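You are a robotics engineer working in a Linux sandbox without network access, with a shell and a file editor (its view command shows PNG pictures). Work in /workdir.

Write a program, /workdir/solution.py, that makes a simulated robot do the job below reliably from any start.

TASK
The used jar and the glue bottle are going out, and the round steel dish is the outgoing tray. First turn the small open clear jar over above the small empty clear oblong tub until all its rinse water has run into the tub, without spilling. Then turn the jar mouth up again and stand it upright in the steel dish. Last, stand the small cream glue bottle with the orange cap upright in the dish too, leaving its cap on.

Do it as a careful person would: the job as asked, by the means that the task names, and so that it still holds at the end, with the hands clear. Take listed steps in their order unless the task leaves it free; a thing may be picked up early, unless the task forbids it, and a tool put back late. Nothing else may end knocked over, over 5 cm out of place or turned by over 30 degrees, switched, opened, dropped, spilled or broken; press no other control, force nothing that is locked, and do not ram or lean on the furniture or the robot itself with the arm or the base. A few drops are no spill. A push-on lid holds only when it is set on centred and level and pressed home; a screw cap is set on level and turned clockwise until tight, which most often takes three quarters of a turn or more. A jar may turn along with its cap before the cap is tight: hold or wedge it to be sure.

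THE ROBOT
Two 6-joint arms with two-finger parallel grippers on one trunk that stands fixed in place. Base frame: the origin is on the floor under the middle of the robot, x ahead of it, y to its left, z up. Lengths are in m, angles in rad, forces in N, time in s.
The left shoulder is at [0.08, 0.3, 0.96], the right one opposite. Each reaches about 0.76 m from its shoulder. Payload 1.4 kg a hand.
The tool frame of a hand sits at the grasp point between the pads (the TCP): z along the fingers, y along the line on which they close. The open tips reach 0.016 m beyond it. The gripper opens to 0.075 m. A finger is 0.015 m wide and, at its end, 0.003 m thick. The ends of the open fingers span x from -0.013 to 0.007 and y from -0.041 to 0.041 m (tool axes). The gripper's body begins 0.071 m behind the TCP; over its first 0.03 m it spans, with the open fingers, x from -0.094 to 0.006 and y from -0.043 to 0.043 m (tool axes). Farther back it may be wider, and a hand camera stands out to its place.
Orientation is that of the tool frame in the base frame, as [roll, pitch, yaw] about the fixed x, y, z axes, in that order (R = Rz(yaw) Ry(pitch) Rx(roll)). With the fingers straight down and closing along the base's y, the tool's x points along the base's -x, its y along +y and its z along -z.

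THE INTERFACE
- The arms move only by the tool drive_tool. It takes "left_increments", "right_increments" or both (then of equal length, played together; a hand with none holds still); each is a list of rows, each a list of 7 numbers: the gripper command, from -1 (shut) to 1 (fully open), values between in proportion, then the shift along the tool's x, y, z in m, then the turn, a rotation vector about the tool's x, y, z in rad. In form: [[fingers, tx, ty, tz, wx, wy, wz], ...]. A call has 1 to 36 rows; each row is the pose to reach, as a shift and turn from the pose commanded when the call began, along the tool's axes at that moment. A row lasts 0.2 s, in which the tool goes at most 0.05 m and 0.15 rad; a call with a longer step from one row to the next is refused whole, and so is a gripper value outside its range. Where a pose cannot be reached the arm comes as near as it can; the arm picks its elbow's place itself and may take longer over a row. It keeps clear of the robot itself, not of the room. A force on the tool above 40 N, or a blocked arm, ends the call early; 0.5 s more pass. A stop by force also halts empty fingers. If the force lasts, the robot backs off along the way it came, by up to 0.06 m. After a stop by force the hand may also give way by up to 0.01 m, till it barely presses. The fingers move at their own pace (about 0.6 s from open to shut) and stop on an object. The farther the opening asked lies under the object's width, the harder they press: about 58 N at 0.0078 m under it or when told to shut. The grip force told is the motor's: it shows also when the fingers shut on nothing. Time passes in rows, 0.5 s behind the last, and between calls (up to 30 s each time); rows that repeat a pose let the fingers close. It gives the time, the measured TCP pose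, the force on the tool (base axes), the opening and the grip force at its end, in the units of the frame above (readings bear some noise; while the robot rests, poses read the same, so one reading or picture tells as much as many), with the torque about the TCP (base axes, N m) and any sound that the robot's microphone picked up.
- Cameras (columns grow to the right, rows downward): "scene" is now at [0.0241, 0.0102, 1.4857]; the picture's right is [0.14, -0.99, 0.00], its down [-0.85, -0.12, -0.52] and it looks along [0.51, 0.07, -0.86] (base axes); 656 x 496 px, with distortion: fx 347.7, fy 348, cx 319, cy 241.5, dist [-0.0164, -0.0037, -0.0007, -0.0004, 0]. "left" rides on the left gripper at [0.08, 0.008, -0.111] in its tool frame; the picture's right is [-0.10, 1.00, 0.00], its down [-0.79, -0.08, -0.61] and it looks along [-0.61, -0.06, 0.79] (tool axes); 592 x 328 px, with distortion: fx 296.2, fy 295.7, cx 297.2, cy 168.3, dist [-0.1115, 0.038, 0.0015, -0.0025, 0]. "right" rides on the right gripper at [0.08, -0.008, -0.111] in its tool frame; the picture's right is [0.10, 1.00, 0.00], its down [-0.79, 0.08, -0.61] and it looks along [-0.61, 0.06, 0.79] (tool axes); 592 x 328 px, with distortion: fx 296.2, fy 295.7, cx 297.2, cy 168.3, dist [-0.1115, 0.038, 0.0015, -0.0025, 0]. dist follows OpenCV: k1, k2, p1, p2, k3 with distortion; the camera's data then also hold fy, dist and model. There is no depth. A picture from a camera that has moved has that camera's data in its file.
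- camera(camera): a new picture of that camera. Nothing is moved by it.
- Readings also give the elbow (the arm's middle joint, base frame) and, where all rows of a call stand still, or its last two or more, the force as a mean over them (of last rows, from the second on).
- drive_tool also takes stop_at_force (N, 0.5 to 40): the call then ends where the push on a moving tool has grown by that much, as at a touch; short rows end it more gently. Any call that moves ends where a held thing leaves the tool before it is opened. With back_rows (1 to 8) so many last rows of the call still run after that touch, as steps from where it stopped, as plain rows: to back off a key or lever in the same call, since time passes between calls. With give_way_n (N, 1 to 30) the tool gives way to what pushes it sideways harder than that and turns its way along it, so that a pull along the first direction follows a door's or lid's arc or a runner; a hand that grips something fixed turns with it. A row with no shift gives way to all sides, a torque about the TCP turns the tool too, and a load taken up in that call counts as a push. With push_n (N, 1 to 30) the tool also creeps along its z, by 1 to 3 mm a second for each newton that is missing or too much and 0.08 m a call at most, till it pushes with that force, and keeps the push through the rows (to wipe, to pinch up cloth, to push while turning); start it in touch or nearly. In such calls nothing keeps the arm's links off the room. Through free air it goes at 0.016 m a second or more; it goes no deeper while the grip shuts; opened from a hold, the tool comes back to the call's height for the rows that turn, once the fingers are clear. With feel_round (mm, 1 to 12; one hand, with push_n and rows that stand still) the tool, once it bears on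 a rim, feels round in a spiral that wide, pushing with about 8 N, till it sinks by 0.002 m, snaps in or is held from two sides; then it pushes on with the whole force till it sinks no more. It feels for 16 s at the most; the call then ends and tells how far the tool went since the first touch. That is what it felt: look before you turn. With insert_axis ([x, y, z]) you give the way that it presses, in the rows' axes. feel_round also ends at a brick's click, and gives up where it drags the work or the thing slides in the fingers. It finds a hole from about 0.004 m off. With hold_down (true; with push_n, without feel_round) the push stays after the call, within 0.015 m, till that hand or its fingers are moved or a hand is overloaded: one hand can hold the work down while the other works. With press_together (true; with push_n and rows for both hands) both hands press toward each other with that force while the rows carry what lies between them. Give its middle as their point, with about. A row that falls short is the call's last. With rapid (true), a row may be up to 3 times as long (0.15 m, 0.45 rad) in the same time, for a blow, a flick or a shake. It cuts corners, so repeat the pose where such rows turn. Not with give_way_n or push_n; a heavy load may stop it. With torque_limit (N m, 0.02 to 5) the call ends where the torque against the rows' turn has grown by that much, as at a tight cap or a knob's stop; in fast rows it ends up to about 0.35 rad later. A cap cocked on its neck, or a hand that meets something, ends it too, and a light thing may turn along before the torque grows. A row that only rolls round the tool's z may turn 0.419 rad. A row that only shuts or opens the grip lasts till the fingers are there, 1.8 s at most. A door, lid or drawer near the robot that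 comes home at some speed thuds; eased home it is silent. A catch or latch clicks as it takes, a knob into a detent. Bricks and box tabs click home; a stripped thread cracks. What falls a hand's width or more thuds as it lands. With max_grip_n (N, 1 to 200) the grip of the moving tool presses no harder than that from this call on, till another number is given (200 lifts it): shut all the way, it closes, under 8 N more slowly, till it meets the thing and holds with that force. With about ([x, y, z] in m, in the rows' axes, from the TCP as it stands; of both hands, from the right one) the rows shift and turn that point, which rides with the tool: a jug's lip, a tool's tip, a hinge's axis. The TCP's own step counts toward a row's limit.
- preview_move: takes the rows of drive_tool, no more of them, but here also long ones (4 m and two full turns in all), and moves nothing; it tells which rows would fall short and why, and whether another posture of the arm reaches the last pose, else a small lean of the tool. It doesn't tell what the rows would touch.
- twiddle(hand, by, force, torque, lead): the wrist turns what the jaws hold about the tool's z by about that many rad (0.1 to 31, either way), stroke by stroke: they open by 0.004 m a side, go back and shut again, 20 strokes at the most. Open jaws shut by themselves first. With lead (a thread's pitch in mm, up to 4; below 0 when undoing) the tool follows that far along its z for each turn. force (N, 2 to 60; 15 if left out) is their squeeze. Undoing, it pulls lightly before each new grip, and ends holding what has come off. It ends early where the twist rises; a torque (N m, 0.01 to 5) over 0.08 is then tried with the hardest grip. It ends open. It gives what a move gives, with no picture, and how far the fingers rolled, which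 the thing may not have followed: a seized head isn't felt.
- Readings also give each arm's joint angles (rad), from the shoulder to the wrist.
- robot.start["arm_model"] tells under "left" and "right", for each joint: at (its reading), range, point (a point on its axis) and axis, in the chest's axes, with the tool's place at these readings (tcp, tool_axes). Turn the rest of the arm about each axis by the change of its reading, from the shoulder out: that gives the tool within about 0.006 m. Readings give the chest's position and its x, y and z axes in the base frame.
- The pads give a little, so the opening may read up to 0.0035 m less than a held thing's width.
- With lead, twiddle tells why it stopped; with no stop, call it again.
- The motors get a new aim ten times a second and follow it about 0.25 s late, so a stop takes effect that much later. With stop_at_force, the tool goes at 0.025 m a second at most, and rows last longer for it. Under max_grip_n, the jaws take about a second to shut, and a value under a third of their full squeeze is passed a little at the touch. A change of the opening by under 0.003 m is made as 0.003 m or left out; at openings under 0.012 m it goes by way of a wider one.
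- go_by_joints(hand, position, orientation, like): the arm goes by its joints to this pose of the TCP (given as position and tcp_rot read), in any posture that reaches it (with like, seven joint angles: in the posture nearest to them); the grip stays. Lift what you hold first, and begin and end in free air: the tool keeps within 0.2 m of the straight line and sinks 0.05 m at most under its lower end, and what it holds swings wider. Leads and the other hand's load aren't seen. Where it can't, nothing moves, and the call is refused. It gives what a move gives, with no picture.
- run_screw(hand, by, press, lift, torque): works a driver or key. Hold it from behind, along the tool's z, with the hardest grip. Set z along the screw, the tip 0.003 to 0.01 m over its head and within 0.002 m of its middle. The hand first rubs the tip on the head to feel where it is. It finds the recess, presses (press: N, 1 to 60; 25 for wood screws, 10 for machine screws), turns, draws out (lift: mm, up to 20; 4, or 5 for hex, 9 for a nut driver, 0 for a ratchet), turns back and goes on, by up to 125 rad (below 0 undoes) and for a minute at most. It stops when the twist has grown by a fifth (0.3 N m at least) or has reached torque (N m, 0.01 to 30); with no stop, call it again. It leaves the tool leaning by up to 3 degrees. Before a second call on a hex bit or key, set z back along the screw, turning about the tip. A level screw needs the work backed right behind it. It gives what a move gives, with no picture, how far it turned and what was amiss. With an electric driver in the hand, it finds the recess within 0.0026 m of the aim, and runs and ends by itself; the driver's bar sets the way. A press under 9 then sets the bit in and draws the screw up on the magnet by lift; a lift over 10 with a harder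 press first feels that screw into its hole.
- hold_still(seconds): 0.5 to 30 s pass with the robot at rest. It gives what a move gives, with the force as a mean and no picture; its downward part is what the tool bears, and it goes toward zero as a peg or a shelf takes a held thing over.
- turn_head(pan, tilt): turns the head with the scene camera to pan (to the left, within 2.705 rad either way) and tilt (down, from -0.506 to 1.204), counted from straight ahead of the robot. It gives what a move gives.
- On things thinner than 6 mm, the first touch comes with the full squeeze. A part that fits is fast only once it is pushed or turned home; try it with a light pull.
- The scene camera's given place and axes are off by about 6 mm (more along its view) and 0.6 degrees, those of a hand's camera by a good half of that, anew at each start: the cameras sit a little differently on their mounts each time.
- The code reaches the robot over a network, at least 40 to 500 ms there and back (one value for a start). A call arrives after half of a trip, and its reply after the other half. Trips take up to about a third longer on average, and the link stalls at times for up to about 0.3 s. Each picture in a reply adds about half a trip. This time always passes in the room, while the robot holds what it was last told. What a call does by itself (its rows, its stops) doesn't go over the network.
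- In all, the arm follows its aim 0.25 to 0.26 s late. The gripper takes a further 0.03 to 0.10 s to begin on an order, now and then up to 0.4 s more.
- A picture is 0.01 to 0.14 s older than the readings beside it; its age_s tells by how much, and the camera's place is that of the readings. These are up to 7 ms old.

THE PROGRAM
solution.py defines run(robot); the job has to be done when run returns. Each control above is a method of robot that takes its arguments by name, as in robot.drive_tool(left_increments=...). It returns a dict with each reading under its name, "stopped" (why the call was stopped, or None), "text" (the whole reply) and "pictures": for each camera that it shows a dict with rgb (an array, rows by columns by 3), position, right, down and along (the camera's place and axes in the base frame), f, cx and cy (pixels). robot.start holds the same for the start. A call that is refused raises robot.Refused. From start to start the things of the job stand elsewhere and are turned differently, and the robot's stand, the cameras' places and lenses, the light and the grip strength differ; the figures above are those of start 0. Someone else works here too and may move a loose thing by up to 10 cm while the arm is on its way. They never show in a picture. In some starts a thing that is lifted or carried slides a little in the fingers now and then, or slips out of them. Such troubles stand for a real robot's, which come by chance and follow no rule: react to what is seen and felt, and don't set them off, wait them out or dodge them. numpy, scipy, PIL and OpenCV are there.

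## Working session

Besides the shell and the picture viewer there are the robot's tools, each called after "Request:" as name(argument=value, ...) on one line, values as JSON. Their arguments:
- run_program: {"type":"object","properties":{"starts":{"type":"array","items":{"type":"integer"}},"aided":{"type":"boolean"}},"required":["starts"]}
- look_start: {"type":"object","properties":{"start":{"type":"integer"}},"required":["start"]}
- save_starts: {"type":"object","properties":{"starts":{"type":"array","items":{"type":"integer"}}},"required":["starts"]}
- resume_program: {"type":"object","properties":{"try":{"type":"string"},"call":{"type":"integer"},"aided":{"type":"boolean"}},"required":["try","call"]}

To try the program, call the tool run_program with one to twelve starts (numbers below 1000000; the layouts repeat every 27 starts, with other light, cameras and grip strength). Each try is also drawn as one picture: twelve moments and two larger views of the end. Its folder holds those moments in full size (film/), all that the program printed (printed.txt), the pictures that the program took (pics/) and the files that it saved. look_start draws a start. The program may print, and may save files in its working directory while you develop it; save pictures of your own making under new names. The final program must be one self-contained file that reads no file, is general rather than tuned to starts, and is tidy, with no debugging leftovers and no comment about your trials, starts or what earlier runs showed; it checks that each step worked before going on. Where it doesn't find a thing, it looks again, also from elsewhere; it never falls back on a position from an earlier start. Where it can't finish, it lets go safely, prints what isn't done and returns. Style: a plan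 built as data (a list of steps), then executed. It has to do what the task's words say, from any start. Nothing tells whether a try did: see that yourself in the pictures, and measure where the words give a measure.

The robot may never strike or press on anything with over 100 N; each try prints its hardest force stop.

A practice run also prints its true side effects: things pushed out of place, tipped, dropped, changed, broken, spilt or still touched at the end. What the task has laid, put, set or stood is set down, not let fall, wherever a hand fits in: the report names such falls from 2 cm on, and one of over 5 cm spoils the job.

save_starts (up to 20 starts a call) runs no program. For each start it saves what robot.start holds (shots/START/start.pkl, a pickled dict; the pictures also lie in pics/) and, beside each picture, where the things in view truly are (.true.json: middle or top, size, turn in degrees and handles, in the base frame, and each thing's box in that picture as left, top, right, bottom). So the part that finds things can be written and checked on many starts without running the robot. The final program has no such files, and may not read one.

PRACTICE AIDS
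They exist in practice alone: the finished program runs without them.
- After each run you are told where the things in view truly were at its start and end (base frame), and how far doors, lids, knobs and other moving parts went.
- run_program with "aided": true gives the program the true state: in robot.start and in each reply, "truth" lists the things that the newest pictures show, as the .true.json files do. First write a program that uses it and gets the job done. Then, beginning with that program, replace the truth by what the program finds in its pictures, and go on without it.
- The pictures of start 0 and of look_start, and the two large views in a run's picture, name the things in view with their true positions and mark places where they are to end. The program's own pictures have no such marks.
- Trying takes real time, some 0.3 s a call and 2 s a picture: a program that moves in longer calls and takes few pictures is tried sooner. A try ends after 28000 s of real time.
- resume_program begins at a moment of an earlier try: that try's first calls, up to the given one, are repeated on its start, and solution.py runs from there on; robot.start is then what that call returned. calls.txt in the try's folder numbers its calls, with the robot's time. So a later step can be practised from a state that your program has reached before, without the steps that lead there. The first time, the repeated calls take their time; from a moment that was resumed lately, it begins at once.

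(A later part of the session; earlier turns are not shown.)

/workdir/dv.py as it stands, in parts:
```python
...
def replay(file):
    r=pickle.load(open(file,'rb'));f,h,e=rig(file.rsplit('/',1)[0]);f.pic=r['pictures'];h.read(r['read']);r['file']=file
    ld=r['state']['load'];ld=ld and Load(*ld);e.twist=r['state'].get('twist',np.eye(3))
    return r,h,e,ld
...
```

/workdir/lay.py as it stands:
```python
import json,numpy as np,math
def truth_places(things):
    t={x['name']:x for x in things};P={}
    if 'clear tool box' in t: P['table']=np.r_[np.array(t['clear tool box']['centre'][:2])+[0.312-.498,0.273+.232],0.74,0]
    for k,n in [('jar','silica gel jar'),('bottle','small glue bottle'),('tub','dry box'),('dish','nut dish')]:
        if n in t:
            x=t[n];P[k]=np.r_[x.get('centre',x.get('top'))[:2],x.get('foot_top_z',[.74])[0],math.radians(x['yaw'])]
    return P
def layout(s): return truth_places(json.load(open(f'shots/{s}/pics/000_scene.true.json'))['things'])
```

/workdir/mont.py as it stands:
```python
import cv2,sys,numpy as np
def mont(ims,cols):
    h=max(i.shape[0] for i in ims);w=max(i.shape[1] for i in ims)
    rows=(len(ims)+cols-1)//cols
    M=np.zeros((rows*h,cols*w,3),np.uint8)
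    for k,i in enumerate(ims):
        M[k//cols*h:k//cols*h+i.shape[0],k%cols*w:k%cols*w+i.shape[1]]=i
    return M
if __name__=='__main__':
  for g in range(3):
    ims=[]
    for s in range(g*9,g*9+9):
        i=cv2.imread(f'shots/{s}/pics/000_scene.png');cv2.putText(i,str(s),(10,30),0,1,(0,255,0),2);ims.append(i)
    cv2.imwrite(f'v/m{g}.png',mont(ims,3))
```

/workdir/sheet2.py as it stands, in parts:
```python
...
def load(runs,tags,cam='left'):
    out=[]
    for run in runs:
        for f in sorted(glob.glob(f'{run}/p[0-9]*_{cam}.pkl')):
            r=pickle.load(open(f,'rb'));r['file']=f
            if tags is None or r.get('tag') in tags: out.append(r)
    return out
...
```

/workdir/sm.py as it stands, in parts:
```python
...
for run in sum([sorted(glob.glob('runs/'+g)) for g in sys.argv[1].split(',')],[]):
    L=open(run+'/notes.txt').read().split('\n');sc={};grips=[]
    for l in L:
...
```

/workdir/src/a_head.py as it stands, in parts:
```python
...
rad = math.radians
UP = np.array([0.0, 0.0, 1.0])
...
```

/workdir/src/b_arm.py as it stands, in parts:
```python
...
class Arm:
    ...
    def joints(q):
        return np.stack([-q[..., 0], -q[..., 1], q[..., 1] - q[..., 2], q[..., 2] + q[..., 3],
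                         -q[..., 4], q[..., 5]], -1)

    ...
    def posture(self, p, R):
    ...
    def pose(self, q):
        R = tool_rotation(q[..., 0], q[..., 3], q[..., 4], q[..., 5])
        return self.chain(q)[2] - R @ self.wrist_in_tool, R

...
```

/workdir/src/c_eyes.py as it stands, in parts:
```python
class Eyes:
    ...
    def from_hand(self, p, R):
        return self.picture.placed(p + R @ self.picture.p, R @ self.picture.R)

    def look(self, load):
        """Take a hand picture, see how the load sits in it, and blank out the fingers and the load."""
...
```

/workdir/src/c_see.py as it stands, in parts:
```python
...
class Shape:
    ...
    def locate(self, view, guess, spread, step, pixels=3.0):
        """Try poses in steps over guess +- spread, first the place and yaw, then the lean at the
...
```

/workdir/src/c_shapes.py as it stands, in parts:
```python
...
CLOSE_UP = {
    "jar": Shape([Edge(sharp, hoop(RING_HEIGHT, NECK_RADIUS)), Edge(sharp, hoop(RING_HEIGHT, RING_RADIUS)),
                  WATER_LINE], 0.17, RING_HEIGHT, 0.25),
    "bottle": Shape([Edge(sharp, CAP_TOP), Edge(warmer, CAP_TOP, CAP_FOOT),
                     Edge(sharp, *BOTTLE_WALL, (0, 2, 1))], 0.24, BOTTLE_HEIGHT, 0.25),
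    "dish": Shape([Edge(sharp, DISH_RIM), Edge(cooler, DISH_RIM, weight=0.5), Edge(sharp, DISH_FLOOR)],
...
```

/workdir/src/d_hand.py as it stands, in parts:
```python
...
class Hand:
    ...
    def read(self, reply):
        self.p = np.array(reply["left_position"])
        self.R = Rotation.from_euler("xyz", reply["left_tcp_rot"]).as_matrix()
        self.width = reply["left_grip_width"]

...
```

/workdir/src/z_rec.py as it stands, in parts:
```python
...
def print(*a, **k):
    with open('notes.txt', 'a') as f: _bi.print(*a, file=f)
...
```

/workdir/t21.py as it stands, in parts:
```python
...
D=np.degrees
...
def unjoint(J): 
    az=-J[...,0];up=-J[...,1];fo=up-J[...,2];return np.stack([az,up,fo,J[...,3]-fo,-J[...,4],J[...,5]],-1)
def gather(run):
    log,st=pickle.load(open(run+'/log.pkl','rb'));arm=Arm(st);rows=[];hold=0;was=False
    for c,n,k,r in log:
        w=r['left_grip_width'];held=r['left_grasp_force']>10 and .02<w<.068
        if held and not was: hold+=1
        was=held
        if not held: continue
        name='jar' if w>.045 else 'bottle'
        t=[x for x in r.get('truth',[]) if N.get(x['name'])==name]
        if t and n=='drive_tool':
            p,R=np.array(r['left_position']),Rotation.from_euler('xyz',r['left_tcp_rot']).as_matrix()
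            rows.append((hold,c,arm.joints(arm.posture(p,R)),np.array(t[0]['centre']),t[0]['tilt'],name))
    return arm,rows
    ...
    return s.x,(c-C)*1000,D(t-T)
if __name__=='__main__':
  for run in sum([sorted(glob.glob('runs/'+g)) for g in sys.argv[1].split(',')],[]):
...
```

```bash
cd /workdir && export OMP_NUM_THREADS=1 OPENBLAS_NUM_THREADS=1 && cat > t22.py <<'E'
"""collect hand sightings (tool axes) with truth and head places"""
from dv import *
import re
def one(run):
    out=[];true={}
    notes=open(run+'/notes.txt').read()
    for f in sorted(glob.glob(run+'/p*_*.pkl')):
        r,h,e,ld=replay(f);true.update(truth_places(r['truth'] or []))
        if 'left' not in f[-9:]: continue
        n=f.split('/p')[-1][:3]
        for m in re.finditer(rf'p{n} (\S+) +(jar|tub|dish|bottle) sc ([-\d.]+) d \[(.*?)\] rel \[(.*?)\] tw \[(.*?)\]',notes):
            name=m[2];e.look(ld);tw=np.radians(np.r_[list(map(float,m[6].split())),0]);T=Rotation.from_rotvec(tw).as_matrix()
            place=np.r_[h.p+np.array(list(map(float,m[5].split())))/1000,r['state']['places'][name][3]]
            shape=CLOSE_UP[name];view=e.from_hand(h.p,T@h.R);pivot=UP*shape.pivot
            pace=4.5*np.linalg.norm(place[:3]+pivot-view.p)/view.focal[0];spin=rad(3)*(name=='tub');lean=rad(8)
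            s=shape.locate(view,np.r_[place,0,0],(.012,.012,.012,2*spin,lean,lean),(pace,pace,.006,spin,lean/4,lean/4))
            if s is None or name not in true: continue
            A=(T@h.R).T
            out.append(dict(name=name,tag=m[1],n=n,score=s.score,J=h.arm.joints(h.arm.posture(h.p,h.R)),pos=A@(s.pose[:3]+pivot-h.p),R=A@s.R,true=true[name].copy(),head=r['state']['places'][name].copy(),pivot=shape.pivot))
    return run,out
if __name__=='__main__':
    from multiprocessing import Pool
    runs=sum([sorted(glob.glob('runs/'+g)) for g in sys.argv[1].split(',')],[])
    pickle.dump(dict(Pool(2).map(one,runs,1)),open('sightings.pkl','wb'))
E
time python3 t22.py '01[345]_*'
cat > t23.py <<'E'
"""true joint offsets from all truth"""
from t21 import *
S=pickle.load(open('sightings.pkl','rb'));OUT={}
SL={'jar':1.2,'bottle':1.5,'dish':2.5,'tub':2.5}
for run,s in S.items():
    arm,rows=gather(run)
    holds=sorted({r[0] for r in rows});H=np.array([holds.index(r[0]) for r in rows]);J=np.array([r[2] for r in rows]);C=np.array([r[3] for r in rows])
    s=[x for x in s if x['score']>.25 and 'confirm' not in x['tag'] or x['name']=='dish']
    Js=np.array([x['J'] for x in s]);pos=np.array([x['pos'] for x in s]);up=np.array([x['R'][:,2] for x in s]);tp=np.array([np.r_[x['true'][:2],.74+x['pivot']] for x in s]);sl=np.radians([SL[x['name']] for x in s])
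    def parts(x):
        p,R=arm.pose(unjoint(J+x[:6]));c=p+(R@x[6:].reshape(-1,3)[H][...,None])[...,0]-C
        p,R=arm.pose(unjoint(Js+x[:6]));return c,p+(R@pos[...,None])[...,0]-tp,(R@up[...,None])[:,:2,0]
    def res(x):
        c,d,l=parts(x);return np.r_[(c/.002).ravel(),(d/(.003,.003,.005)).ravel(),(l/sl[:,None]).ravel(),x[:6]/rad(5),x[6:].reshape(-1,3)[:,1]/.001,x[6:]/.03]
    x=least_squares(res,np.zeros(6+3*len(holds)),loss='cauchy').x;c,d,l=parts(x);OUT[run]=x[:6]
    st=pickle.load(open(run+'/log.pkl','rb'))[1];p0=np.array(st['left_position']);q0=arm.posture(p0,Rotation.from_euler('xyz',st['left_tcp_rot']).as_matrix())
    e0=arm.pose(unjoint(arm.joints(q0)+x[:6]))[0]-p0
    print(run[5:].ljust(12),'off',D(x[:6]).round(1),'sum',D(x[1:4].sum()).round(1),'home',(e0*1000).round(),'held',(np.median(np.abs(c),0)*1500).round(1),'seen',(np.sqrt((d**2).mean(0))*1000).round(1),'lean',{n:D(np.sqrt((l[[y['name']==n for y in s]]**2).mean())).round(1).item() for n in SL if any(y['name']==n for y in s)})
pickle.dump(OUT,open('offsets.pkl','wb'))
E
python3 t23.py
```

```text
013_start2   off [-0.2  0.8 -0.6  1.   0.4  2. ] sum 1.2 home [-2.  1. -2.] held [0.7 1.5 0.5] seen [3.3 3.3 3.9] lean {'jar': 0.4, 'bottle': 0.6, 'dish': 3.1, 'tub': 3.9}
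014_start0   off [-0.3 -0.4  1.3 -1.4 -1.2 -2.6] sum -0.5 home [-1.  0. -3.] held [0.8 1.  0.5] seen [2.1 2.1 4. ] lean {'jar': 0.2, 'bottle': 3.7, 'dish': 1.5, 'tub': 0.6}
014_start10  off [-0.6 -0.1  0.6 -0.6 -1.7 -2.2] sum -0.0 home [-1.  0. -2.] held [0.6 0.4 0.7] seen [1.7 1.3 2.3] lean {'jar': 0.5, 'bottle': 1.1, 'dish': 2.1, 'tub': 2.5}
014_start14  off [-0.4  1.2 -1.1  1.6  0.3  2. ] sum 1.7 home [-2.  2. -2.] held [0.9 0.9 1.8] seen [2.6 4.  4.5] lean {'jar': 0.4, 'bottle': 0.7, 'dish': 2.4, 'tub': 3.5}
014_start16  off [-0.7 -0.1  0.8 -0.5 -1.7  0.1] sum 0.2 home [-2. -1. -2.] held [1.  0.8 0.9] seen [2.4 3.5 3.5] lean {'jar': 0.7, 'bottle': 2.2, 'dish': 2.2, 'tub': 1.9}
014_start6   off [-0.2  0.4 -0.2  0.4 -0.1 -0.7] sum 0.6 home [-1.  2. -1.] held [0.6 1.3 0.8] seen [2.1 1.5 2.9] lean {'jar': 1.9, 'bottle': 1.6, 'dish': 1.8, 'tub': 1.5}
014_start7   off [-1.3  1.8 -1.9  2.4 -1.2 -0.2] sum 2.3 home [-2.  4. -1.] held [0.7 0.7 0.8] seen [1.6 3.  2.6] lean {'jar': 0.4, 'bottle': 0.5, 'dish': 2.5, 'tub': 1.5}
015_start1   off [-0.1 -0.5  1.3 -1.5 -0.2 -1.1] sum -0.7 home [ 0.  0. -3.] held [1.1 1.  0.7] seen [1.2 1.9 3.2] lean {'jar': 0.5, 'bottle': 2.2, 'dish': 2.2, 'tub': 1.2}
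015_start12  off [-0.3  3.3 -4.3  5.2  2.2  1.7] sum 4.2 home [-3.  7.  1.] held [1.1 0.6 1.6] seen [4. 9. 5.] lean {'jar': 1.0, 'bottle': 1.4, 'dish': 3.9, 'tub': 2.7}
015_start13  off [-0.5  1.  -1.1  1.4 -0.3  2.9] sum 1.3 home [-1.  0. -1.] held [0.6 0.6 0.7] seen [1.  1.9 3.4] lean {'jar': 0.6, 'bottle': 0.4, 'dish': 2.1, 'tub': 1.7}
015_start17  off [  0.    7.1 -12.5  10.3   0.1  -3.9] sum 4.8 home [14.  3. 11.] held [2.  1.2 6.7] seen [1.2 3.1 4.8] lean {'jar': 0.4, 'tub': 2.3}
015_start21  off [-1.1 -1.   2.9 -3.  -3.5 -1.4] sum -1.2 home [-1. -2. -6.] held [0.7 0.6 1.1] seen [2.6 2.7 5.7] lean {'jar': 0.6, 'bottle': 1.7, 'dish': 2.5, 'tub': 2.9}
015_start3   off [ 0.3  1.4 -2.1  2.1  1.4 -3.1] sum 1.4 home [1. 5. 1.] held [0.7 0.8 0.6] seen [2.7 3.7 5.4] lean {'jar': 0.4, 'bottle': 0.4, 'dish': 3.2, 'tub': 3.6}
015_start5   off [-1.9  3.3 -3.6  5.3 -0.   2.1] sum 5.0 home [-7.  9. -1.] held [1.1 1.8 3.5] seen [2.5 6.6 3.8] lean {'jar': 0.7, 'bottle': 0.7, 'dish': 2.5, 'tub': 2.7}
015_start8   off [-2.   2.4 -3.1  3.8 -3.  -3.9] sum 3.1 home [-2.  6.  1.] held [0.4 0.5 1.2] seen [1.4 6.5 1.8] lean {'jar': 0.6, 'tub': 1.7}
real	1m1.951s
user	1m52.986s
sys	0m0.796s
```

```bash
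cd /workdir && export OMP_NUM_THREADS=1 OPENBLAS_NUM_THREADS=1 && cat > t24.py <<'E'
from t21 import *
np.set_printoptions(precision=1)
S=pickle.load(open('sightings.pkl','rb'));O=pickle.load(open('offsets.pkl','rb'))
for run in sys.argv[1:]:
    run='runs/'+run;arm,rows=gather(run);x=O[run]
    st=pickle.load(open(run+'/log.pkl','rb'))[1];print(run,D(x),st['left_position'],st['left_tcp_rot'])
    for s in S[run]:
        p,R=arm.pose(unjoint(s['J']+x));p0,R0=arm.pose(unjoint(s['J']));tp=np.r_[s['true'][:2],.74+s['pivot']]
        d=p+R@s['pos']-tp
        print(s['n'],s['tag'][-22:].ljust(22),s['name'].ljust(6),f"{s['score']:.2f}",'J',D(s['J']).round(),'res',d*1000,'raw',(p0+R0@s['pos']-tp)*1000,'lean',D(R@s['R'][:,2])[:2],'dist',round(np.linalg.norm(s['pos']-(.08,0,-.111)),2))
E
python3 t24.py 015_start12 015_start5 | cut -c1-200
```

```text
runs/015_start12 [-0.3  3.3 -4.3  5.2  2.2  1.7] [0.397, 0.2991, 0.8848] [3.135, 0.003, 3.131]
003 take:jar/sight:jar     jar    0.39 J [  2. -36.  44.  76. -29.  98.] res [-5.2  8.7 -6.7] raw [ 4.5 -1.7  5.6] lean [-1.6  0.4] dist 0.21
004 take:jar/come_down:jar jar    0.38 J [ -2. -43.  59.  66. -33.  93.] res [-3.4 11.5 -2.9] raw [ 3.   2.  11.1] lean [-2.1  0.3] dist 0.2
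005 take:jar/come_down:jar jar    0.43 J [ -3. -38.  64.  57. -33.  93.] res [-4.4 12.3 -4.3] raw [-2.6  4.5 10.5] lean [-1.7  0.4] dist 0.14
006 take:jar/come_down:jar jar    0.39 J [ -3. -33.  65.  50. -33.  93.] res [-5.  10.3 -3. ] raw [-6.9  4.3 12.7] lean [-0.9  0.2] dist 0.1
007 take:jar/come_down:jar jar    0.36 J [ -3. -33.  65.  51. -33.  93.] res [-5.2  9.  -3.2] raw [-6.8  2.9 12.3] lean [-1.2 -0.1] dist 0.1
008 take:jar/come_down:jar jar    0.36 J [ -2. -33.  64.  51. -33.  94.] res [-4.3  7.8 -1.3] raw [-5.8  1.7 14.2] lean [-0.1 -0.3] dist 0.1
011 pour/sight:tub         tub    0.43 J [ 25. -32.  22.  61.  -3. 101.] res [ 3.7  0.  -0.8] raw [ 13.  -14.9  16.1] lean [0.2 4.8] dist 0.26
013 pour                   tub    0.37 J [ 24. -36.  44.  45.  -4. 100.] res [ 1.1  1.  -0.6] raw [ 3.9 -9.9 16. ] lean [1.1 2.1] dist 0.19
016 stand:jar/sight:dish   dish   0.35 J [ 55. -48.  67.  84.  29. -60.] res [-5.2 -2.7 -3. ] raw [ -9.2 -16.   -8. ] lean [2.5 6.7] dist 0.25
019 and:jar/come_down:dish dish   0.32 J [ 50. -46.  83.  61.  29. -67.] res [-4.3 -5.9 -6.4] raw [ -8.1 -13.2  -6.4] lean [ 1.8 -1.7] dist 0.17
020 and:jar/come_down:dish dish   0.31 J [ 49. -46.  85.  60.  28. -69.] res [-3.9 -5.7 -4.3] raw [ -7.9 -12.5  -3.7] lean [ 2.  -1.4] dist 0.16
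022 confirm:jar/sight:dish dish   0.39 J [ 51. -53.  68.  84.  28. -66.] res [-4.  -7.1  2.3] raw [ -7.3 -21.8  -1. ] lean [3.6 0.7] dist 0.26
022 stand:jar/confirm:jar  jar    0.27 J [ 51. -53.  68.  84.  28. -66.] res [-6.5 -7.2 15.1] raw [ -9.3 -19.3  10. ] lean [ 5.7 -7.3] dist 0.22
024 ke:bottle/sight:bottle bottle 0.39 J [  8. -77.  95.  73.   0.  97.] res [ 0.1 10.  -8.9] raw [ 3.4 -1.2 -8.2] lean [-0.5  1.6] dist 0.19
025 ottle/come_down:bottle bottle 0.38 J [  7. -79. 101.  66.  -2.  97.] res [ 1.5 11.  -8.2] raw [ 3.4  0.6 -6.8] lean [-0.9  1.9] dist 0.17
026 ottle/come_down:bottle bottle 0.38 J [  7. -75. 108.  54.  -2.  97.] res [ 1.4 11.  -6.5] raw [-0.8  3.1 -3.5] lean [-1.7 -1.3] dist 0.13
027 ottle/come_down:bottle bottle 0.28 J [  6. -69. 112.  44.  -2.  96.] res [2.2 2.6 3.2] raw [-4.1 -2.8  8.4] lean [ 0.2 -1.9] dist 0.09
030 tand:bottle/sight:dish dish   0.46 J [ 33. -69.  76.  83.   1. -86.] res [ 1.9 -0.4 10.2] raw [  5.3 -20.2  12.6] lean [ 0.2 -0.9] dist 0.29
031 :bottle/come_down:dish dish   0.35 J [ 46. -62.  70.  80.   1. -75.] res [-3.1 -9.9  3.8] raw [ -1.4 -30.5   2.6] lean [-0.5 -4.5] dist 0.25
032 :bottle/come_down:dish dish   0.32 J [ 48. -62.  72.  77.   1. -72.] res [ -6.9 -16.2   1.2] raw [ -6.  -36.1  -0.4] lean [ -3.8 -10.7] dist 0.24
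033 :bottle/come_down:dish dish   0.30 J [ 48. -59.  79.  68.   1. -72.] res [ -4.5 -14.6   1.2] raw [ -4.7 -30.5   0.1] lean [-0.9 -8.1] dist 0.2
034 :bottle/come_down:dish dish   0.29 J [ 49. -56.  83.  60.   1. -71.] res [-4.  -8.6  0.2] raw [ -4.7 -21.5  -0.5] lean [-0.5 -1.5] dist 0.16
035 :bottle/come_down:dish dish   0.32 J [ 48. -56.  85.  59.   1. -72.] res [ -5.2 -11.    0.8] raw [ -6.2 -23.4   0.6] lean [-2.6 -5.2] dist 0.15
037 firm:bottle/sight:dish dish   0.42 J [ 35. -71.  84.  75.   1. -85.] res [ 2.3 -0.3  9.7] raw [  3.8 -18.2  12.1] lean [-1.1 -0.5] dist 0.26
037 :bottle/confirm:bottle bottle 0.43 J [ 35. -71.  84.  75.   1. -85.] res [-1.6 -9.3  9. ] raw [ -4.2 -21.3  13.4] lean [-2.5 -2. ] dist 0.23
runs/015_start5 [-1.9  3.3 -3.6  5.3 -0.   2.1] [0.3988, 0.2987, 0.8852] [-3.135, 0.011, 3.135]
003 take:jar/sight:jar     jar    0.39 J [ -5. -61.  88.  62. -29.  90.] res [-4.  13.2 -0.9] raw [3.6 2.  4.4] lean [0.  0.6] dist 0.2
004 take:jar/come_down:jar jar    0.42 J [ -9. -65.  95.  57. -31.  85.] res [-3.2 14.7  1.1] raw [2.4 3.7 7. ] lean [-0.1  0.4] dist 0.2
005 take:jar/come_down:jar jar    0.40 J [ -9. -58.  99.  45. -31.  85.] res [-4.  15.7 -3. ] raw [-2.9  4.2  4.2] lean [-0.3  1. ] dist 0.15
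006 take:jar/come_down:jar jar    0.36 J [ -9. -51. 100.  37. -31.  85.] res [-7.  13.2 -2.8] raw [-10.1   1.2   5.5] lean [-1.3 -0.8] dist 0.1
009 pour/sight:tub         tub    0.40 J [ 18. -51.  62.  40.  -3. 101.] res [ 4.4  7.1 -0.5] raw [  9.1 -13.   20.4] lean [2.7 2.3] dist 0.23
011 pour                   tub    0.35 J [ 16. -36.  42.  46.  -4. 100.] res [ 4.2 11.4 -3.8] raw [10.4 -7.5 14.9] lean [3.4 2.2] dist 0.2
014 stand:jar/sight:dish   dish   0.41 J [ 18. -53.  72.  93. -32.  58.] res [-1.2  4.1  4.3] raw [  1.  -13.9  13.2] lean [ 1.8 -1.5] dist 0.28
017 stand:jar/sight:dish   dish   0.53 J [ 13. -40.  58.  94. -34.  71.] res [ 0.2  4.4 -2.1] raw [  2.1 -10.2   3.1] lean [1.9 0.1] dist 0.24
020 stand:jar/sight:dish   dish   0.54 J [ 14. -40.  53.  92. -36.  70.] res [ 0.6  3.8 -1.6] raw [  5.3 -10.7   2.4] lean [1.5 1.5] dist 0.26
025 stand:jar/sight:dish   dish   0.50 J [ 15. -48.  67.  85. -36.  72.] res [1.3 2.5 0.2] raw [  3.9 -12.7   6.6] lean [ 2.1 -1.2] dist 0.26
030 confirm:jar/sight:dish dish   0.52 J [ 14. -43.  55.  94. -34.  71.] res [ 3.1  6.2 -2.2] raw [ 9.  -9.4  2.6] lean [3.9 2.1] dist 0.27
030 stand:jar/confirm:jar  jar    0.21 J [ 14. -43.  55.  94. -34.  71.] res [ 3.2  7.7 28.7] raw [ 2.2 -5.3 32.8] lean [5.6 1.3] dist 0.22
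032 ke:bottle/sight:bottle bottle 0.50 J [ 17. -76.  93.  73.  -1.  97.] res [-0.2  0.3  2.2] raw [  2.3 -12.    4.8] lean [-0.3  0.3] dist 0.17
033 ottle/come_down:bottle bottle 0.47 J [ 21. -81.  98.  68.   0. 101.] res [-0.1 -0.8  2.9] raw [  2.7 -13.9   6.4] lean [-0.7  0.3] dist 0.18
034 ottle/come_down:bottle bottle 0.38 J [ 21. -76. 106.  55.   0. 101.] res [-1.7 -3.2  1.2] raw [ -3.7 -14.4   5.8] lean [-0.8 -1.5] dist 0.13
035 ottle/come_down:bottle bottle 0.26 J [ 22. -70. 109.  46.   0. 101.] res [-1.5 -3.2  2.2] raw [ -6.6 -13.2   8. ] lean [ 0.2 -0.4] dist 0.1
038 tand:bottle/sight:dish dish   0.39 J [ 31. -72.  75.  86.  -1.  76.] res [ 0.1 -2.7  8. ] raw [  4.1 -25.3  18.6] lean [ 1.1 -0.3] dist 0.3
039 :bottle/come_down:dish dish   0.36 J [ 32. -45.  39.  95.  -1.  77.] res [-1.7 -6.9 -0.9] raw [  6.3 -28.3   7.1] lean [ 1.7 -5.4] dist 0.26
040 :bottle/come_down:dish dish   0.35 J [ 33. -43.  48.  85.  -0.  78.] res [-2.  -5.1 -4. ] raw [  2.6 -24.2   3.5] lean [-1.7 -3.1] dist 0.21
041 :bottle/come_down:dish dish   0.35 J [ 31. -44.  51.  81.  -1.  77.] res [ 0.  -1.9 -2.1] raw [  4.  -20.    5.4] lean [-0.5 -0.2] dist 0.2
042 :bottle/come_down:dish dish   0.34 J [ 31. -43.  57.  75.  -1.  76.] res [ 3.4  1.2 -5.4] raw [  5.3 -16.    2.5] lean [3.7 1.4] dist 0.18
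043 :bottle/come_down:dish dish   0.33 J [ 30. -42.  56.  77.  -6.  75.] res [ 0.9 -1.7 -4.5] raw [  2.7 -18.5   3.2] lean [ 5. -1.] dist 0.18
044 :bottle/come_down:dish dish   0.36 J [ 31. -42.  57.  75.  -1.  76.] res [-1.5 -4.8 -3.8] raw [ -0.5 -21.    3.9] lean [-0.4 -3.2] dist 0.16
047 tand:bottle/sight:dish dish   0.42 J [ 29. -72.  87.  73.  -2.  75.] res [-2.4 -4.2  8.2] raw [ -2.4 -23.8  19. ] lean [-0.7 -2.8] dist 0.25
048 :bottle/come_down:dish dish   0.35 J [ 33. -47.  42.  95.  -1.  78.] res [ 1.3 -3.4 -1.2] raw [  9.3 -25.4   7. ] lean [ 4.2 -0.4] dist 0.26
050 tand:bottle/sight:dish dish   0.39 J [ 23. -71.  83.  83.  -4.  69.] res [-1.3  0.5  8.6] raw [ -0.2 -18.8  18.5] lean [-0.9 -2. ] dist 0.27
051 :bottle/come_down:dish dish   0.34 J [ 31. -45.  40.  95.  -1.  76.] res [-1.6 -5.8  0.9] raw [  6.1 -26.6   8.6] lean [ 1.6 -3.5] dist 0.25
052 :bottle/come_down:dish dish   0.35 J [ 33. -45.  51.  82.   0.  77.] res [ 1.1 -5.  -4.4] raw [  5.4 -24.    3.4] lean [ 2.1 -2.5] dist 0.21
053 :bottle/come_down:dish dish   0.33 J [ 33. -44.  57.  76.  -0.  77.] res [-0.8 -0.8 -4. ] raw [  1.2 -18.1   3.8] lean [1. 2.] dist 0.18
054 :bottle/come_down:dish dish   0.32 J [ 32. -43.  59.  73.  -1.  77.] res [ 0.7  1.7 -3.5] raw [  2.1 -14.9   4.3] lean [0.1 2.8] dist 0.17
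056 firm:bottle/sight:dish dish   0.32 J [ 33. -53.  53.  90.  -1.  78.] res [ 1.8 -1.5  0.1] raw [  8.4 -23.6   8.8] lean [2.6 5.4] dist 0.26
056 :bottle/confirm:bottle bottle 0.44 J [ 33. -53.  53.  90.  -1.  78.] res [-1.6 -0.7 11.2] raw [  0.9 -20.4  20.2] lean [-3.  -0.6] dist 0.2
```

```bash
cd /workdir && export OMP_NUM_THREADS=1 OPENBLAS_NUM_THREADS=1 && cat > t23.py <<'E'
"""true joint offsets from all truth"""
from t21 import *
np.set_printoptions(precision=1)
S=pickle.load(open('sightings.pkl','rb'));OUT={}
SL={'jar':1.2,'bottle':1.5,'dish':2.5,'tub':2.5}
mode=sys.argv[1]
def fk(arm,J,x):
    p,R=arm.pose(unjoint(J*(1+x[12:18])+x[:6]));B=Rotation.from_rotvec(x[9:12]).as_matrix()
    return (p-arm.base)@B.T+arm.base+x[6:9],B@R
SD=np.r_[[rad(5)]*6,[.03 if 's' in mode else 1e-5]*3,[rad(4) if 'r' in mode else 1e-5]*2,1e-5,[.05 if 'g' in mode else 1e-5]*6]
for run,s in S.items():
    arm,rows=gather(run)
    holds=sorted({r[0] for r in rows});H=np.array([holds.index(r[0]) for r in rows]);J=np.array([r[2] for r in rows]);C=np.array([r[3] for r in rows])
    s=[x for x in s if x['score']>.25 and 'confirm' not in x['tag'] or x['name']=='dish']
    Js=np.array([x['J'] for x in s]);pos=np.array([x['pos'] for x in s]);up=np.array([x['R'][:,2] for x in s]);tp=np.array([np.r_[x['true'][:2],.74+x['pivot']] for x in s]);sl=np.radians([SL[x['name']] for x in s])
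    def parts(x):
        p,R=fk(arm,J,x);c=p+(R@x[18:].reshape(-1,3)[H][...,None])[...,0]-C
        p,R=fk(arm,Js,x);return c,p+(R@pos[...,None])[...,0]-tp,(R@up[...,None])[:,:2,0]
    def res(x):
        c,d,l=parts(x);return np.r_[(c/.002).ravel(),(d/(.003,.003,.005)).ravel(),(l/sl[:,None]).ravel(),x[:18]/SD,x[18:].reshape(-1,3)[:,1]/.001,x[18:]/.03]
    x=least_squares(res,np.zeros(18+3*len(holds)),loss='soft_l1',x_scale=np.r_[SD,[.01]*3*len(holds)]);cost=x.cost;x=x.x;c,d,l=parts(x);OUT[run]=x[:18]
    st=pickle.load(open(run+'/log.pkl','rb'))[1];p0=np.array(st['left_position']);q0=arm.posture(p0,Rotation.from_euler('xyz',st['left_tcp_rot']).as_matrix())
    e0=fk(arm,arm.joints(q0),x)[0]-p0
    print(run[9:].ljust(8),f'{cost:4.0f}','off',D(x[:6]),'shift',(x[6:9]*1000).round() if 's' in mode else '',D(x[9:11]) if 'r' in mode else '',(x[12:18]*100).round() if 'g' in mode else '','home',(e0*1000).round(),'held',(np.median(np.abs(c),0)*1500),'seen',(np.sqrt((d**2).mean(0))*1000))
pickle.dump(OUT,open('offsets.pkl','wb'))
E
for m in x g r sr s; do echo == $m; python3 t23.py $m; done
```

```text
== x
start2     61 off [-0.3  0.9 -0.7  1.   0.4  1.8] shift    home [-2.  1. -2.] held [0.6 1.6 0.5] seen [3.2 3.3 3.9]
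start0     35 off [-0.3 -0.4  1.2 -1.3 -1.1 -2.4] shift    home [-1.  0. -3.] held [0.8 1.1 0.6] seen [2.1 2.2 3.9]
start10    24 off [-0.6 -0.   0.5 -0.5 -1.7 -2.2] shift    home [-1.  0. -2.] held [0.7 0.4 0.9] seen [1.7 1.4 2.3]
start14    68 off [-0.4  1.3 -1.3  1.8  0.3  1.9] shift    home [-3.  2. -1.] held [0.9 0.8 1.8] seen [2.7 3.8 4.5]
start16    46 off [-0.8 -0.2  0.9 -0.5 -1.9  0.2] shift    home [-2. -1. -2.] held [1.  0.9 0.9] seen [2.3 3.4 3.4]
start6     46 off [-0.2  0.4 -0.3  0.5 -0.  -0.5] shift    home [-1.  1. -1.] held [0.6 1.2 1. ] seen [2.1 1.5 2.9]
start7     42 off [-1.2  1.7 -2.   2.5 -1.  -0.3] shift    home [-2.  4. -1.] held [0.9 1.3 0.9] seen [1.7 2.9 2.6]
start1     55 off [ 0.1 -0.7  1.7 -2.   0.  -1. ] shift    home [-0.  0. -3.] held [1.3 1.1 0.9] seen [1.3 2.1 3.2]
start12   146 off [-0.4  3.2 -4.2  5.   2.2  1.7] shift    home [-3.  7.  1.] held [1.  1.  2.2] seen [3.7 9.2 5. ]
start13    53 off [-0.5  1.  -1.1  1.4 -0.3  2.9] shift    home [-1. -0. -1.] held [0.6 0.8 0.9] seen [1.  2.  3.4]
start17    46 off [ -0.2   7.7 -13.7  11.2  -0.2  -4.5] shift    home [15.  4. 13.] held [2.6 1.4 8.4] seen [1.5 3.2 5.4]
start21    95 off [-0.7 -1.5  3.5 -3.5 -2.9 -1. ] shift    home [-2. -3. -6.] held [1.  0.6 2.6] seen [2.8 3.4 5.2]
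start3     56 off [ 0.3  1.4 -2.1  2.1  1.4 -3.1] shift    home [1. 4. 1.] held [0.8 1.1 0.6] seen [2.7 3.6 5.4]
start5    212 off [-1.6  3.5 -4.   5.5  0.2  2.3] shift    home [-6.  8. -1.] held [1.1 2.  3.5] seen [2.2 6.4 3.9]
start8     24 off [-2.   2.3 -3.   3.8 -3.  -3.8] shift    home [-3.  6.  1.] held [0.4 0.5 1.3] seen [1.5 6.5 1.8]
== g
start2     55 off [ 0.1  1.1 -1.2  1.4  0.3  1.8] shift   [-1. -0. -0. -0. -0. -1.] home [-0. -1. -1.] held [0.7 1.2 0.6] seen [2.8 2.6 3.9]
start0     30 off [-0.3 -0.6  2.  -1.2 -1.4 -0.7] shift   [-1.  0. -1. -0. -1. -2.] home [ 1. -2. -1.] held [0.6 0.7 0.5] seen [1.6 1.7 3.9]
start10    23 off [-0.6 -0.4  1.1 -0.4 -2.1 -1.8] shift   [-0. -0. -0. -0. -2. -0.] home [-1. -1. -2.] held [0.6 0.5 0.9] seen [1.3 1.5 2.1]
start14    54 off [ 0.   1.4 -2.3  2.7  0.3  1.8] shift   [-2. -1.  1. -0.  0.  0.] home [-2. -1. -2.] held [0.8 0.8 1.4] seen [2.  2.3 4.9]
start16    38 off [-1.2 -0.   2.5 -0.5 -2.3  1.9] shift   [ 1.  1. -1. -1. -3. -1.] home [-2. -1. -1.] held [0.6 0.7 1.1] seen [1.6 2.8 3.1]
start6     43 off [ 0.4 -0.1  0.7  0.6  0.  -0.6] shift   [-2. -0. -1. -1.  1.  0.] home [-0. -2. -1.] held [0.5 0.9 0.8] seen [1.9 1.5 3.1]
start7     31 off [-0.5  0.9 -1.1  2.7 -0.9  2.2] shift   [-2. -1. -1. -1. -0. -3.] home [-2. -1. -1.] held [0.7 0.9 0.6] seen [1.8 2.1 2.5]
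start1     52 off [-0.1 -0.8  2.7 -2.3 -0.4 -1.5] shift   [ 0.  1. -0. -0. -2.  1.] home [-1.  1. -3.] held [1.4 1.1 0.8] seen [1.1 1.8 2.8]
start12   100 off [ 0.7  2.  -5.4  6.1  2.1  2.3] shift   [-4. -4.  0. -0.  1.  1.] home [-2.  1. -2.] held [1.2 0.7 1.5] seen [2.3 4.7 5.7]
start13    52 off [-0.5  0.8 -0.7  1.5 -0.5  0.6] shift   [-0. -0. -0. -0. -1.  2.] home [-1.  1. -0.] held [0.6 0.8 0.9] seen [1.  2.  3.2]
start17    32 off [ 0.4  3.3 -3.3  8.3  0.3 -0.4] shift   [-3. -3. -9. -3.  0. -0.] home [22. -1.  9.] held [2.9 1.1 3.3] seen [2.2 2.  6.4]
start21    67 off [-1.2 -0.9  5.4 -3.  -3.2 -0.6] shift   [ 1.  4. -1. -2. -2.  0.] home [-1. -2.  1.] held [0.9 0.7 2. ] seen [2.1 2.5 3.9]
start3     43 off [ 0.8  0.7 -1.4  2.3  1.2 -1.9] shift   [-2. -1. -1. -1. -1. -1.] home [1. 0. 0.] held [0.7 0.9 0.5] seen [2.5 2.3 5.3]
start5    143 off [ 0.2  3.2 -5.9  7.2  0.6  4.2] shift   [-6. -2.  0. -1. -0. -4.] home [-4. -2. -0.] held [1.7 1.6 3.4] seen [2.8 3.2 3. ]
start8     11 off [-1.1  0.8 -1.3  5.1 -0.5 -1.5] shift   [-0. -2. -2. -3.  6. -1.] home [-0.  6. -1.] held [0.5 0.6 0.4] seen [1.7 4.3 1.2]
== r
start2     58 off [-0.2  1.7 -1.   1.2  0.4  1.6] shift  [-0.  -0.8]  home [-1.  1. -1.] held [0.9 1.5 0.6] seen [2.7 3.  3.7]
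start0     32 off [-0.3  1.1  0.9 -1.2 -1.5 -2.2] shift  [-0.  -1.4]  home [-0. -1. -1.] held [0.8 0.5 0.5] seen [1.9 2.1 3.6]
start10    20 off [-0.7  1.   0.5 -0.6 -2.  -2.1] shift  [ 0.  -1.1]  home [-1. -0. -1.] held [0.5 0.7 0.4] seen [1.6 1.4 2.2]
start14    58 off [-0.3  3.4 -1.9  2.1  0.4  2. ] shift  [-0.1 -1.9]  home [-2.  1.  1.] held [1.  1.2 1.8] seen [2.4 2.4 3.9]
start16    37 off [-1.  -1.1  1.4 -0.7 -2.8  0.7] shift  [1.1 0. ]  home [-3. -2.  1.] held [0.9 0.8 0.6] seen [1.9 2.8 3.1]
start6     45 off [-0.1  0.3 -0.3  0.5  0.4 -0.5] shift  [-0.3  0.4]  home [-1.  2. -2.] held [0.7 0.8 1. ] seen [2.  1.5 2.8]
start7     39 off [-1.3  3.7 -2.3  2.6 -1.1 -0.2] shift  [-0.6 -1.7]  home [-2.  4. -1.] held [0.9 1.  1.1] seen [1.7 2.3 2.4]
start1     50 off [-0.   0.7  1.6 -2.  -0.6 -0.9] shift  [ 0.2 -1.5]  home [-0. -1. -2.] held [1.  1.1 0.8] seen [1.1 2.1 3.2]
start12   141 off [-0.3  5.6 -4.6  5.   2.1  1.9] shift  [-0.4 -2.1]  home [-2.  6.  1.] held [1.2 1.8 2.4] seen [3.4 7.7 4.7]
start13    51 off [-0.6  2.9 -1.3  1.4 -0.4  3.1] shift  [-0.2 -1.8]  home [-1. -0.  0.] held [0.8 1.1 0.7] seen [1.2 1.8 2.9]
start17    43 off [ -0.   14.  -13.4  10.    0.3  -2.4] shift  [-1.2 -6.1]  home [14.  2. 11.] held [2.9 2.6 6.1] seen [1.1 2.2 6.2]
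start21    78 off [-1.  -0.1  3.2 -3.5 -4.1 -0.7] shift  [ 0.7 -1.8]  home [-2. -5. -2.] held [1.  1.8 1.3] seen [2.4 3.1 6. ]
start3     53 off [ 0.3  3.8 -2.5  2.2  1.3 -3. ] shift  [-0.6 -2.1]  home [1. 4. 2.] held [0.8 1.  0.8] seen [2.7 2.9 4.8]
start5    211 off [-1.6  5.4 -4.2  5.4  0.2  2.3] shift  [-0.5 -1.6]  home [-6.  7. -1.] held [1.1 1.9 3.7] seen [2.3 5.6 4.1]
start8     19 off [-1.3  8.4 -2.6  2.6 -2.1 -1. ] shift  [-0.7 -6.5]  home [-4.  2.  3.] held [0.4 0.8 1. ] seen [2.1 4.2 2.6]
== sr
start2     53 off [ 0.2  1.  -0.   1.1  0.2  0.6] shift [ 6.  2. -0.] [-0.  -0.6]  home [ 0.  0. -2.] held [0.9 1.3 0.5] seen [2.5 2.6 3.6]
start0     31 off [-0.4  1.3  0.4 -1.2 -1.6 -2. ] shift [-2.  0.  1.] [ 0.1 -1.3]  home [ 0. -0. -1.] held [0.8 0.9 0.5] seen [1.7 2.  3.7]
start10    18 off [-0.7  1.1 -0.  -0.1 -2.1 -2. ] shift [-1.  1. -4.] [-0.1 -1.3]  home [-1.  0. -2.] held [0.4 0.5 0.5] seen [1.4 1.3 2.1]
start14    46 off [ 0.3  1.1 -0.2  2.3  0.1  0.8] shift [ 9.  2. -4.] [ 0.1 -1. ]  home [-1.  0. -1.] held [1.  0.9 2. ] seen [1.8 1.7 5.1]
start16    30 off [-0.8  0.4  0.2 -0.4 -2.9  0.9] shift [-2.  5. -2.] [ 0.5 -0.7]  home [-1.  0. -1.] held [0.6 0.8 0.7] seen [1.7 2.4 2.9]
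start6     44 off [-0.3  1.6  0.1  0.2  0.4 -0.8] shift [ 1. -3.  1.] [-1.  -0.9]  home [-3.  0. -3.] held [0.7 1.1 0.9] seen [2.  1.3 2.7]
start7     25 off [-0.6  1.9 -0.5  2.3 -1.4 -0.6] shift [ 9.  1. -3.] [-0.4 -1.4]  home [ 1.  1. -2.] held [0.8 0.7 0.5] seen [1.4 1.7 2.7]
start1     38 off [-0.2  3.4 -1.  -1.4 -0.6 -0.1] shift [-9.  2. -3.] [-0.4 -2.8]  home [ 0.  2. -2.] held [0.7 1.  0.9] seen [0.7 1.5 2.9]
start12    85 off [ 0.6 -0.5 -0.   5.2  1.5  0.7] shift [20. -0. -7.] [0.4 0.2]  home [-1.  0. -1.] held [0.9 0.7 0.8] seen [2.  4.  5.9]
start13    47 off [ 0.   2.8 -0.8  1.2 -0.5  2.8] shift [ 4.  5. -1.] [-0.5 -1.9]  home [ 1.  1. -1.] held [0.7 1.3 0.7] seen [1.  1.6 3. ]
start17    42 off [  1.   15.8 -12.8   8.7   0.7  -1. ] shift [ 2. 10.  1.] [-1.9 -8. ]  home [17.  5. 10.] held [2.4 1.7 6.9] seen [1.2 1.6 5. ]
start21    43 off [-1.3  3.3 -1.  -1.8 -3.8  0.2] shift [-11.   3.  -5.] [-0.2 -3.2]  home [-0. -0. -2.] held [0.7 1.2 0.6] seen [2.  1.7 5.1]
start3     41 off [ 0.4  0.4  0.5  1.4  1.2 -3.2] shift [ 8. -3. -4.] [-0.  -0.9]  home [-1.  1. -1.] held [0.5 1.  0.5] seen [2.8 2.1 5.5]
start5    120 off [ 0.1  2.6 -0.3  5.4  0.3  1. ] shift [23.  2. -5.] [-0.2 -2. ]  home [-0.  2. -2.] held [0.9 1.5 2.9] seen [2.9 2.  2.8]
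start8     11 off [-0.5  1.7  0.5  3.1 -2.1 -3.4] shift [15.  4. -7.] [-0.3 -2.3]  home [-2.  3. -2.] held [0.7 0.5 0.4] seen [2.6 4.2 1.3]
== s
start2     55 off [0.2 0.3 0.2 1.  0.1 0.6] shift [ 6.  2. -0.]   home [ 1.  1. -2.] held [0.5 1.  0.6] seen [2.8 2.7 3.8]
start0     34 off [-0.3  0.2  0.7 -1.4 -1.3 -2.1] shift [-2.  1.  2.]   home [ 1.  1. -2.] held [0.8 1.2 0.6] seen [1.9 2.1 3.8]
start10    22 off [-0.5 -0.5  0.2  0.  -1.9 -2.1] shift [-0.  1. -5.]   home [-1.  0. -3.] held [0.6 0.8 0.6] seen [1.5 1.3 2.3]
start14    51 off [0.4 0.2 0.2 2.1 0.  0.4] shift [10.  4. -3.]   home [ 0.  1. -2.] held [0.7 0.8 2.1] seen [1.9 2.2 5.3]
start16    36 off [-0.5  0.1  0.  -0.4 -2.4  0.7] shift [-1.  6. -3.]   home [-0.  1. -3.] held [0.7 0.7 0.7] seen [1.7 2.5 3.3]
start6     45 off [-0.4  0.4  0.2  0.2  0.1 -0.8] shift [-0. -2.  2.]   home [-2.  1. -1.] held [0.6 1.  1. ] seen [2.  1.5 2.9]
start7     29 off [-0.5  0.6 -0.3  2.2 -1.1 -0.8] shift [ 9.  1. -2.]   home [ 1.  2. -2.] held [0.7 0.6 0.6] seen [1.5 2.  3.1]
start1     46 off [ 0.   0.1 -0.2 -1.5 -0.  -0.2] shift [-7.  3. -3.]   home [ 0.  3. -4.] held [0.9 1.3 0.9] seen [0.8 1.9 3.3]
start12    86 off [ 0.6  0.1 -0.2  5.3  1.5  0.7] shift [20.  0. -8.]   home [-1.  1. -2.] held [0.8 0.7 1. ] seen [1.9 4.  5.9]
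start13    49 off [ 0.   0.7 -0.6  1.2 -0.5  2.7] shift [ 4.  5. -0.]   home [ 1.  2. -1.] held [0.6 0.9 1. ] seen [1.  1.8 3.4]
start17    46 off [ -0.3   7.1 -13.5  12.   -0.2  -5.1] shift [ 2. -2. -4.]   home [13.  3. 12.] held [2.5 1.3 7.7] seen [1.5 3.2 6. ]
start21    68 off [-0.7 -0.3  0.2 -2.2 -2.8 -0.2] shift [-8.  5. -5.]   home [ 1.  2. -5.] held [0.8 0.7 2.1] seen [2.4 2.  5. ]
start3     42 off [ 0.5 -0.6  0.7  1.4  1.5 -3.3] shift [ 8. -3. -4.]   home [-0.  1. -2.] held [0.5 0.9 0.5] seen [2.8 2.2 6. ]
start5    128 off [ 0.2  0.7 -0.1  5.3  0.7  0.7] shift [23.  2. -3.]   home [ 0.  3. -2.] held [0.7 1.3 3.3] seen [3.  2.4 2.7]
start8     11 off [-0.5 -0.5  0.6  3.6 -2.3 -4.8] shift [17.  4. -5.]   home [-1.  4. -2.] held [0.6 0.5 0.5] seen [3.  4.7 1.2]
```

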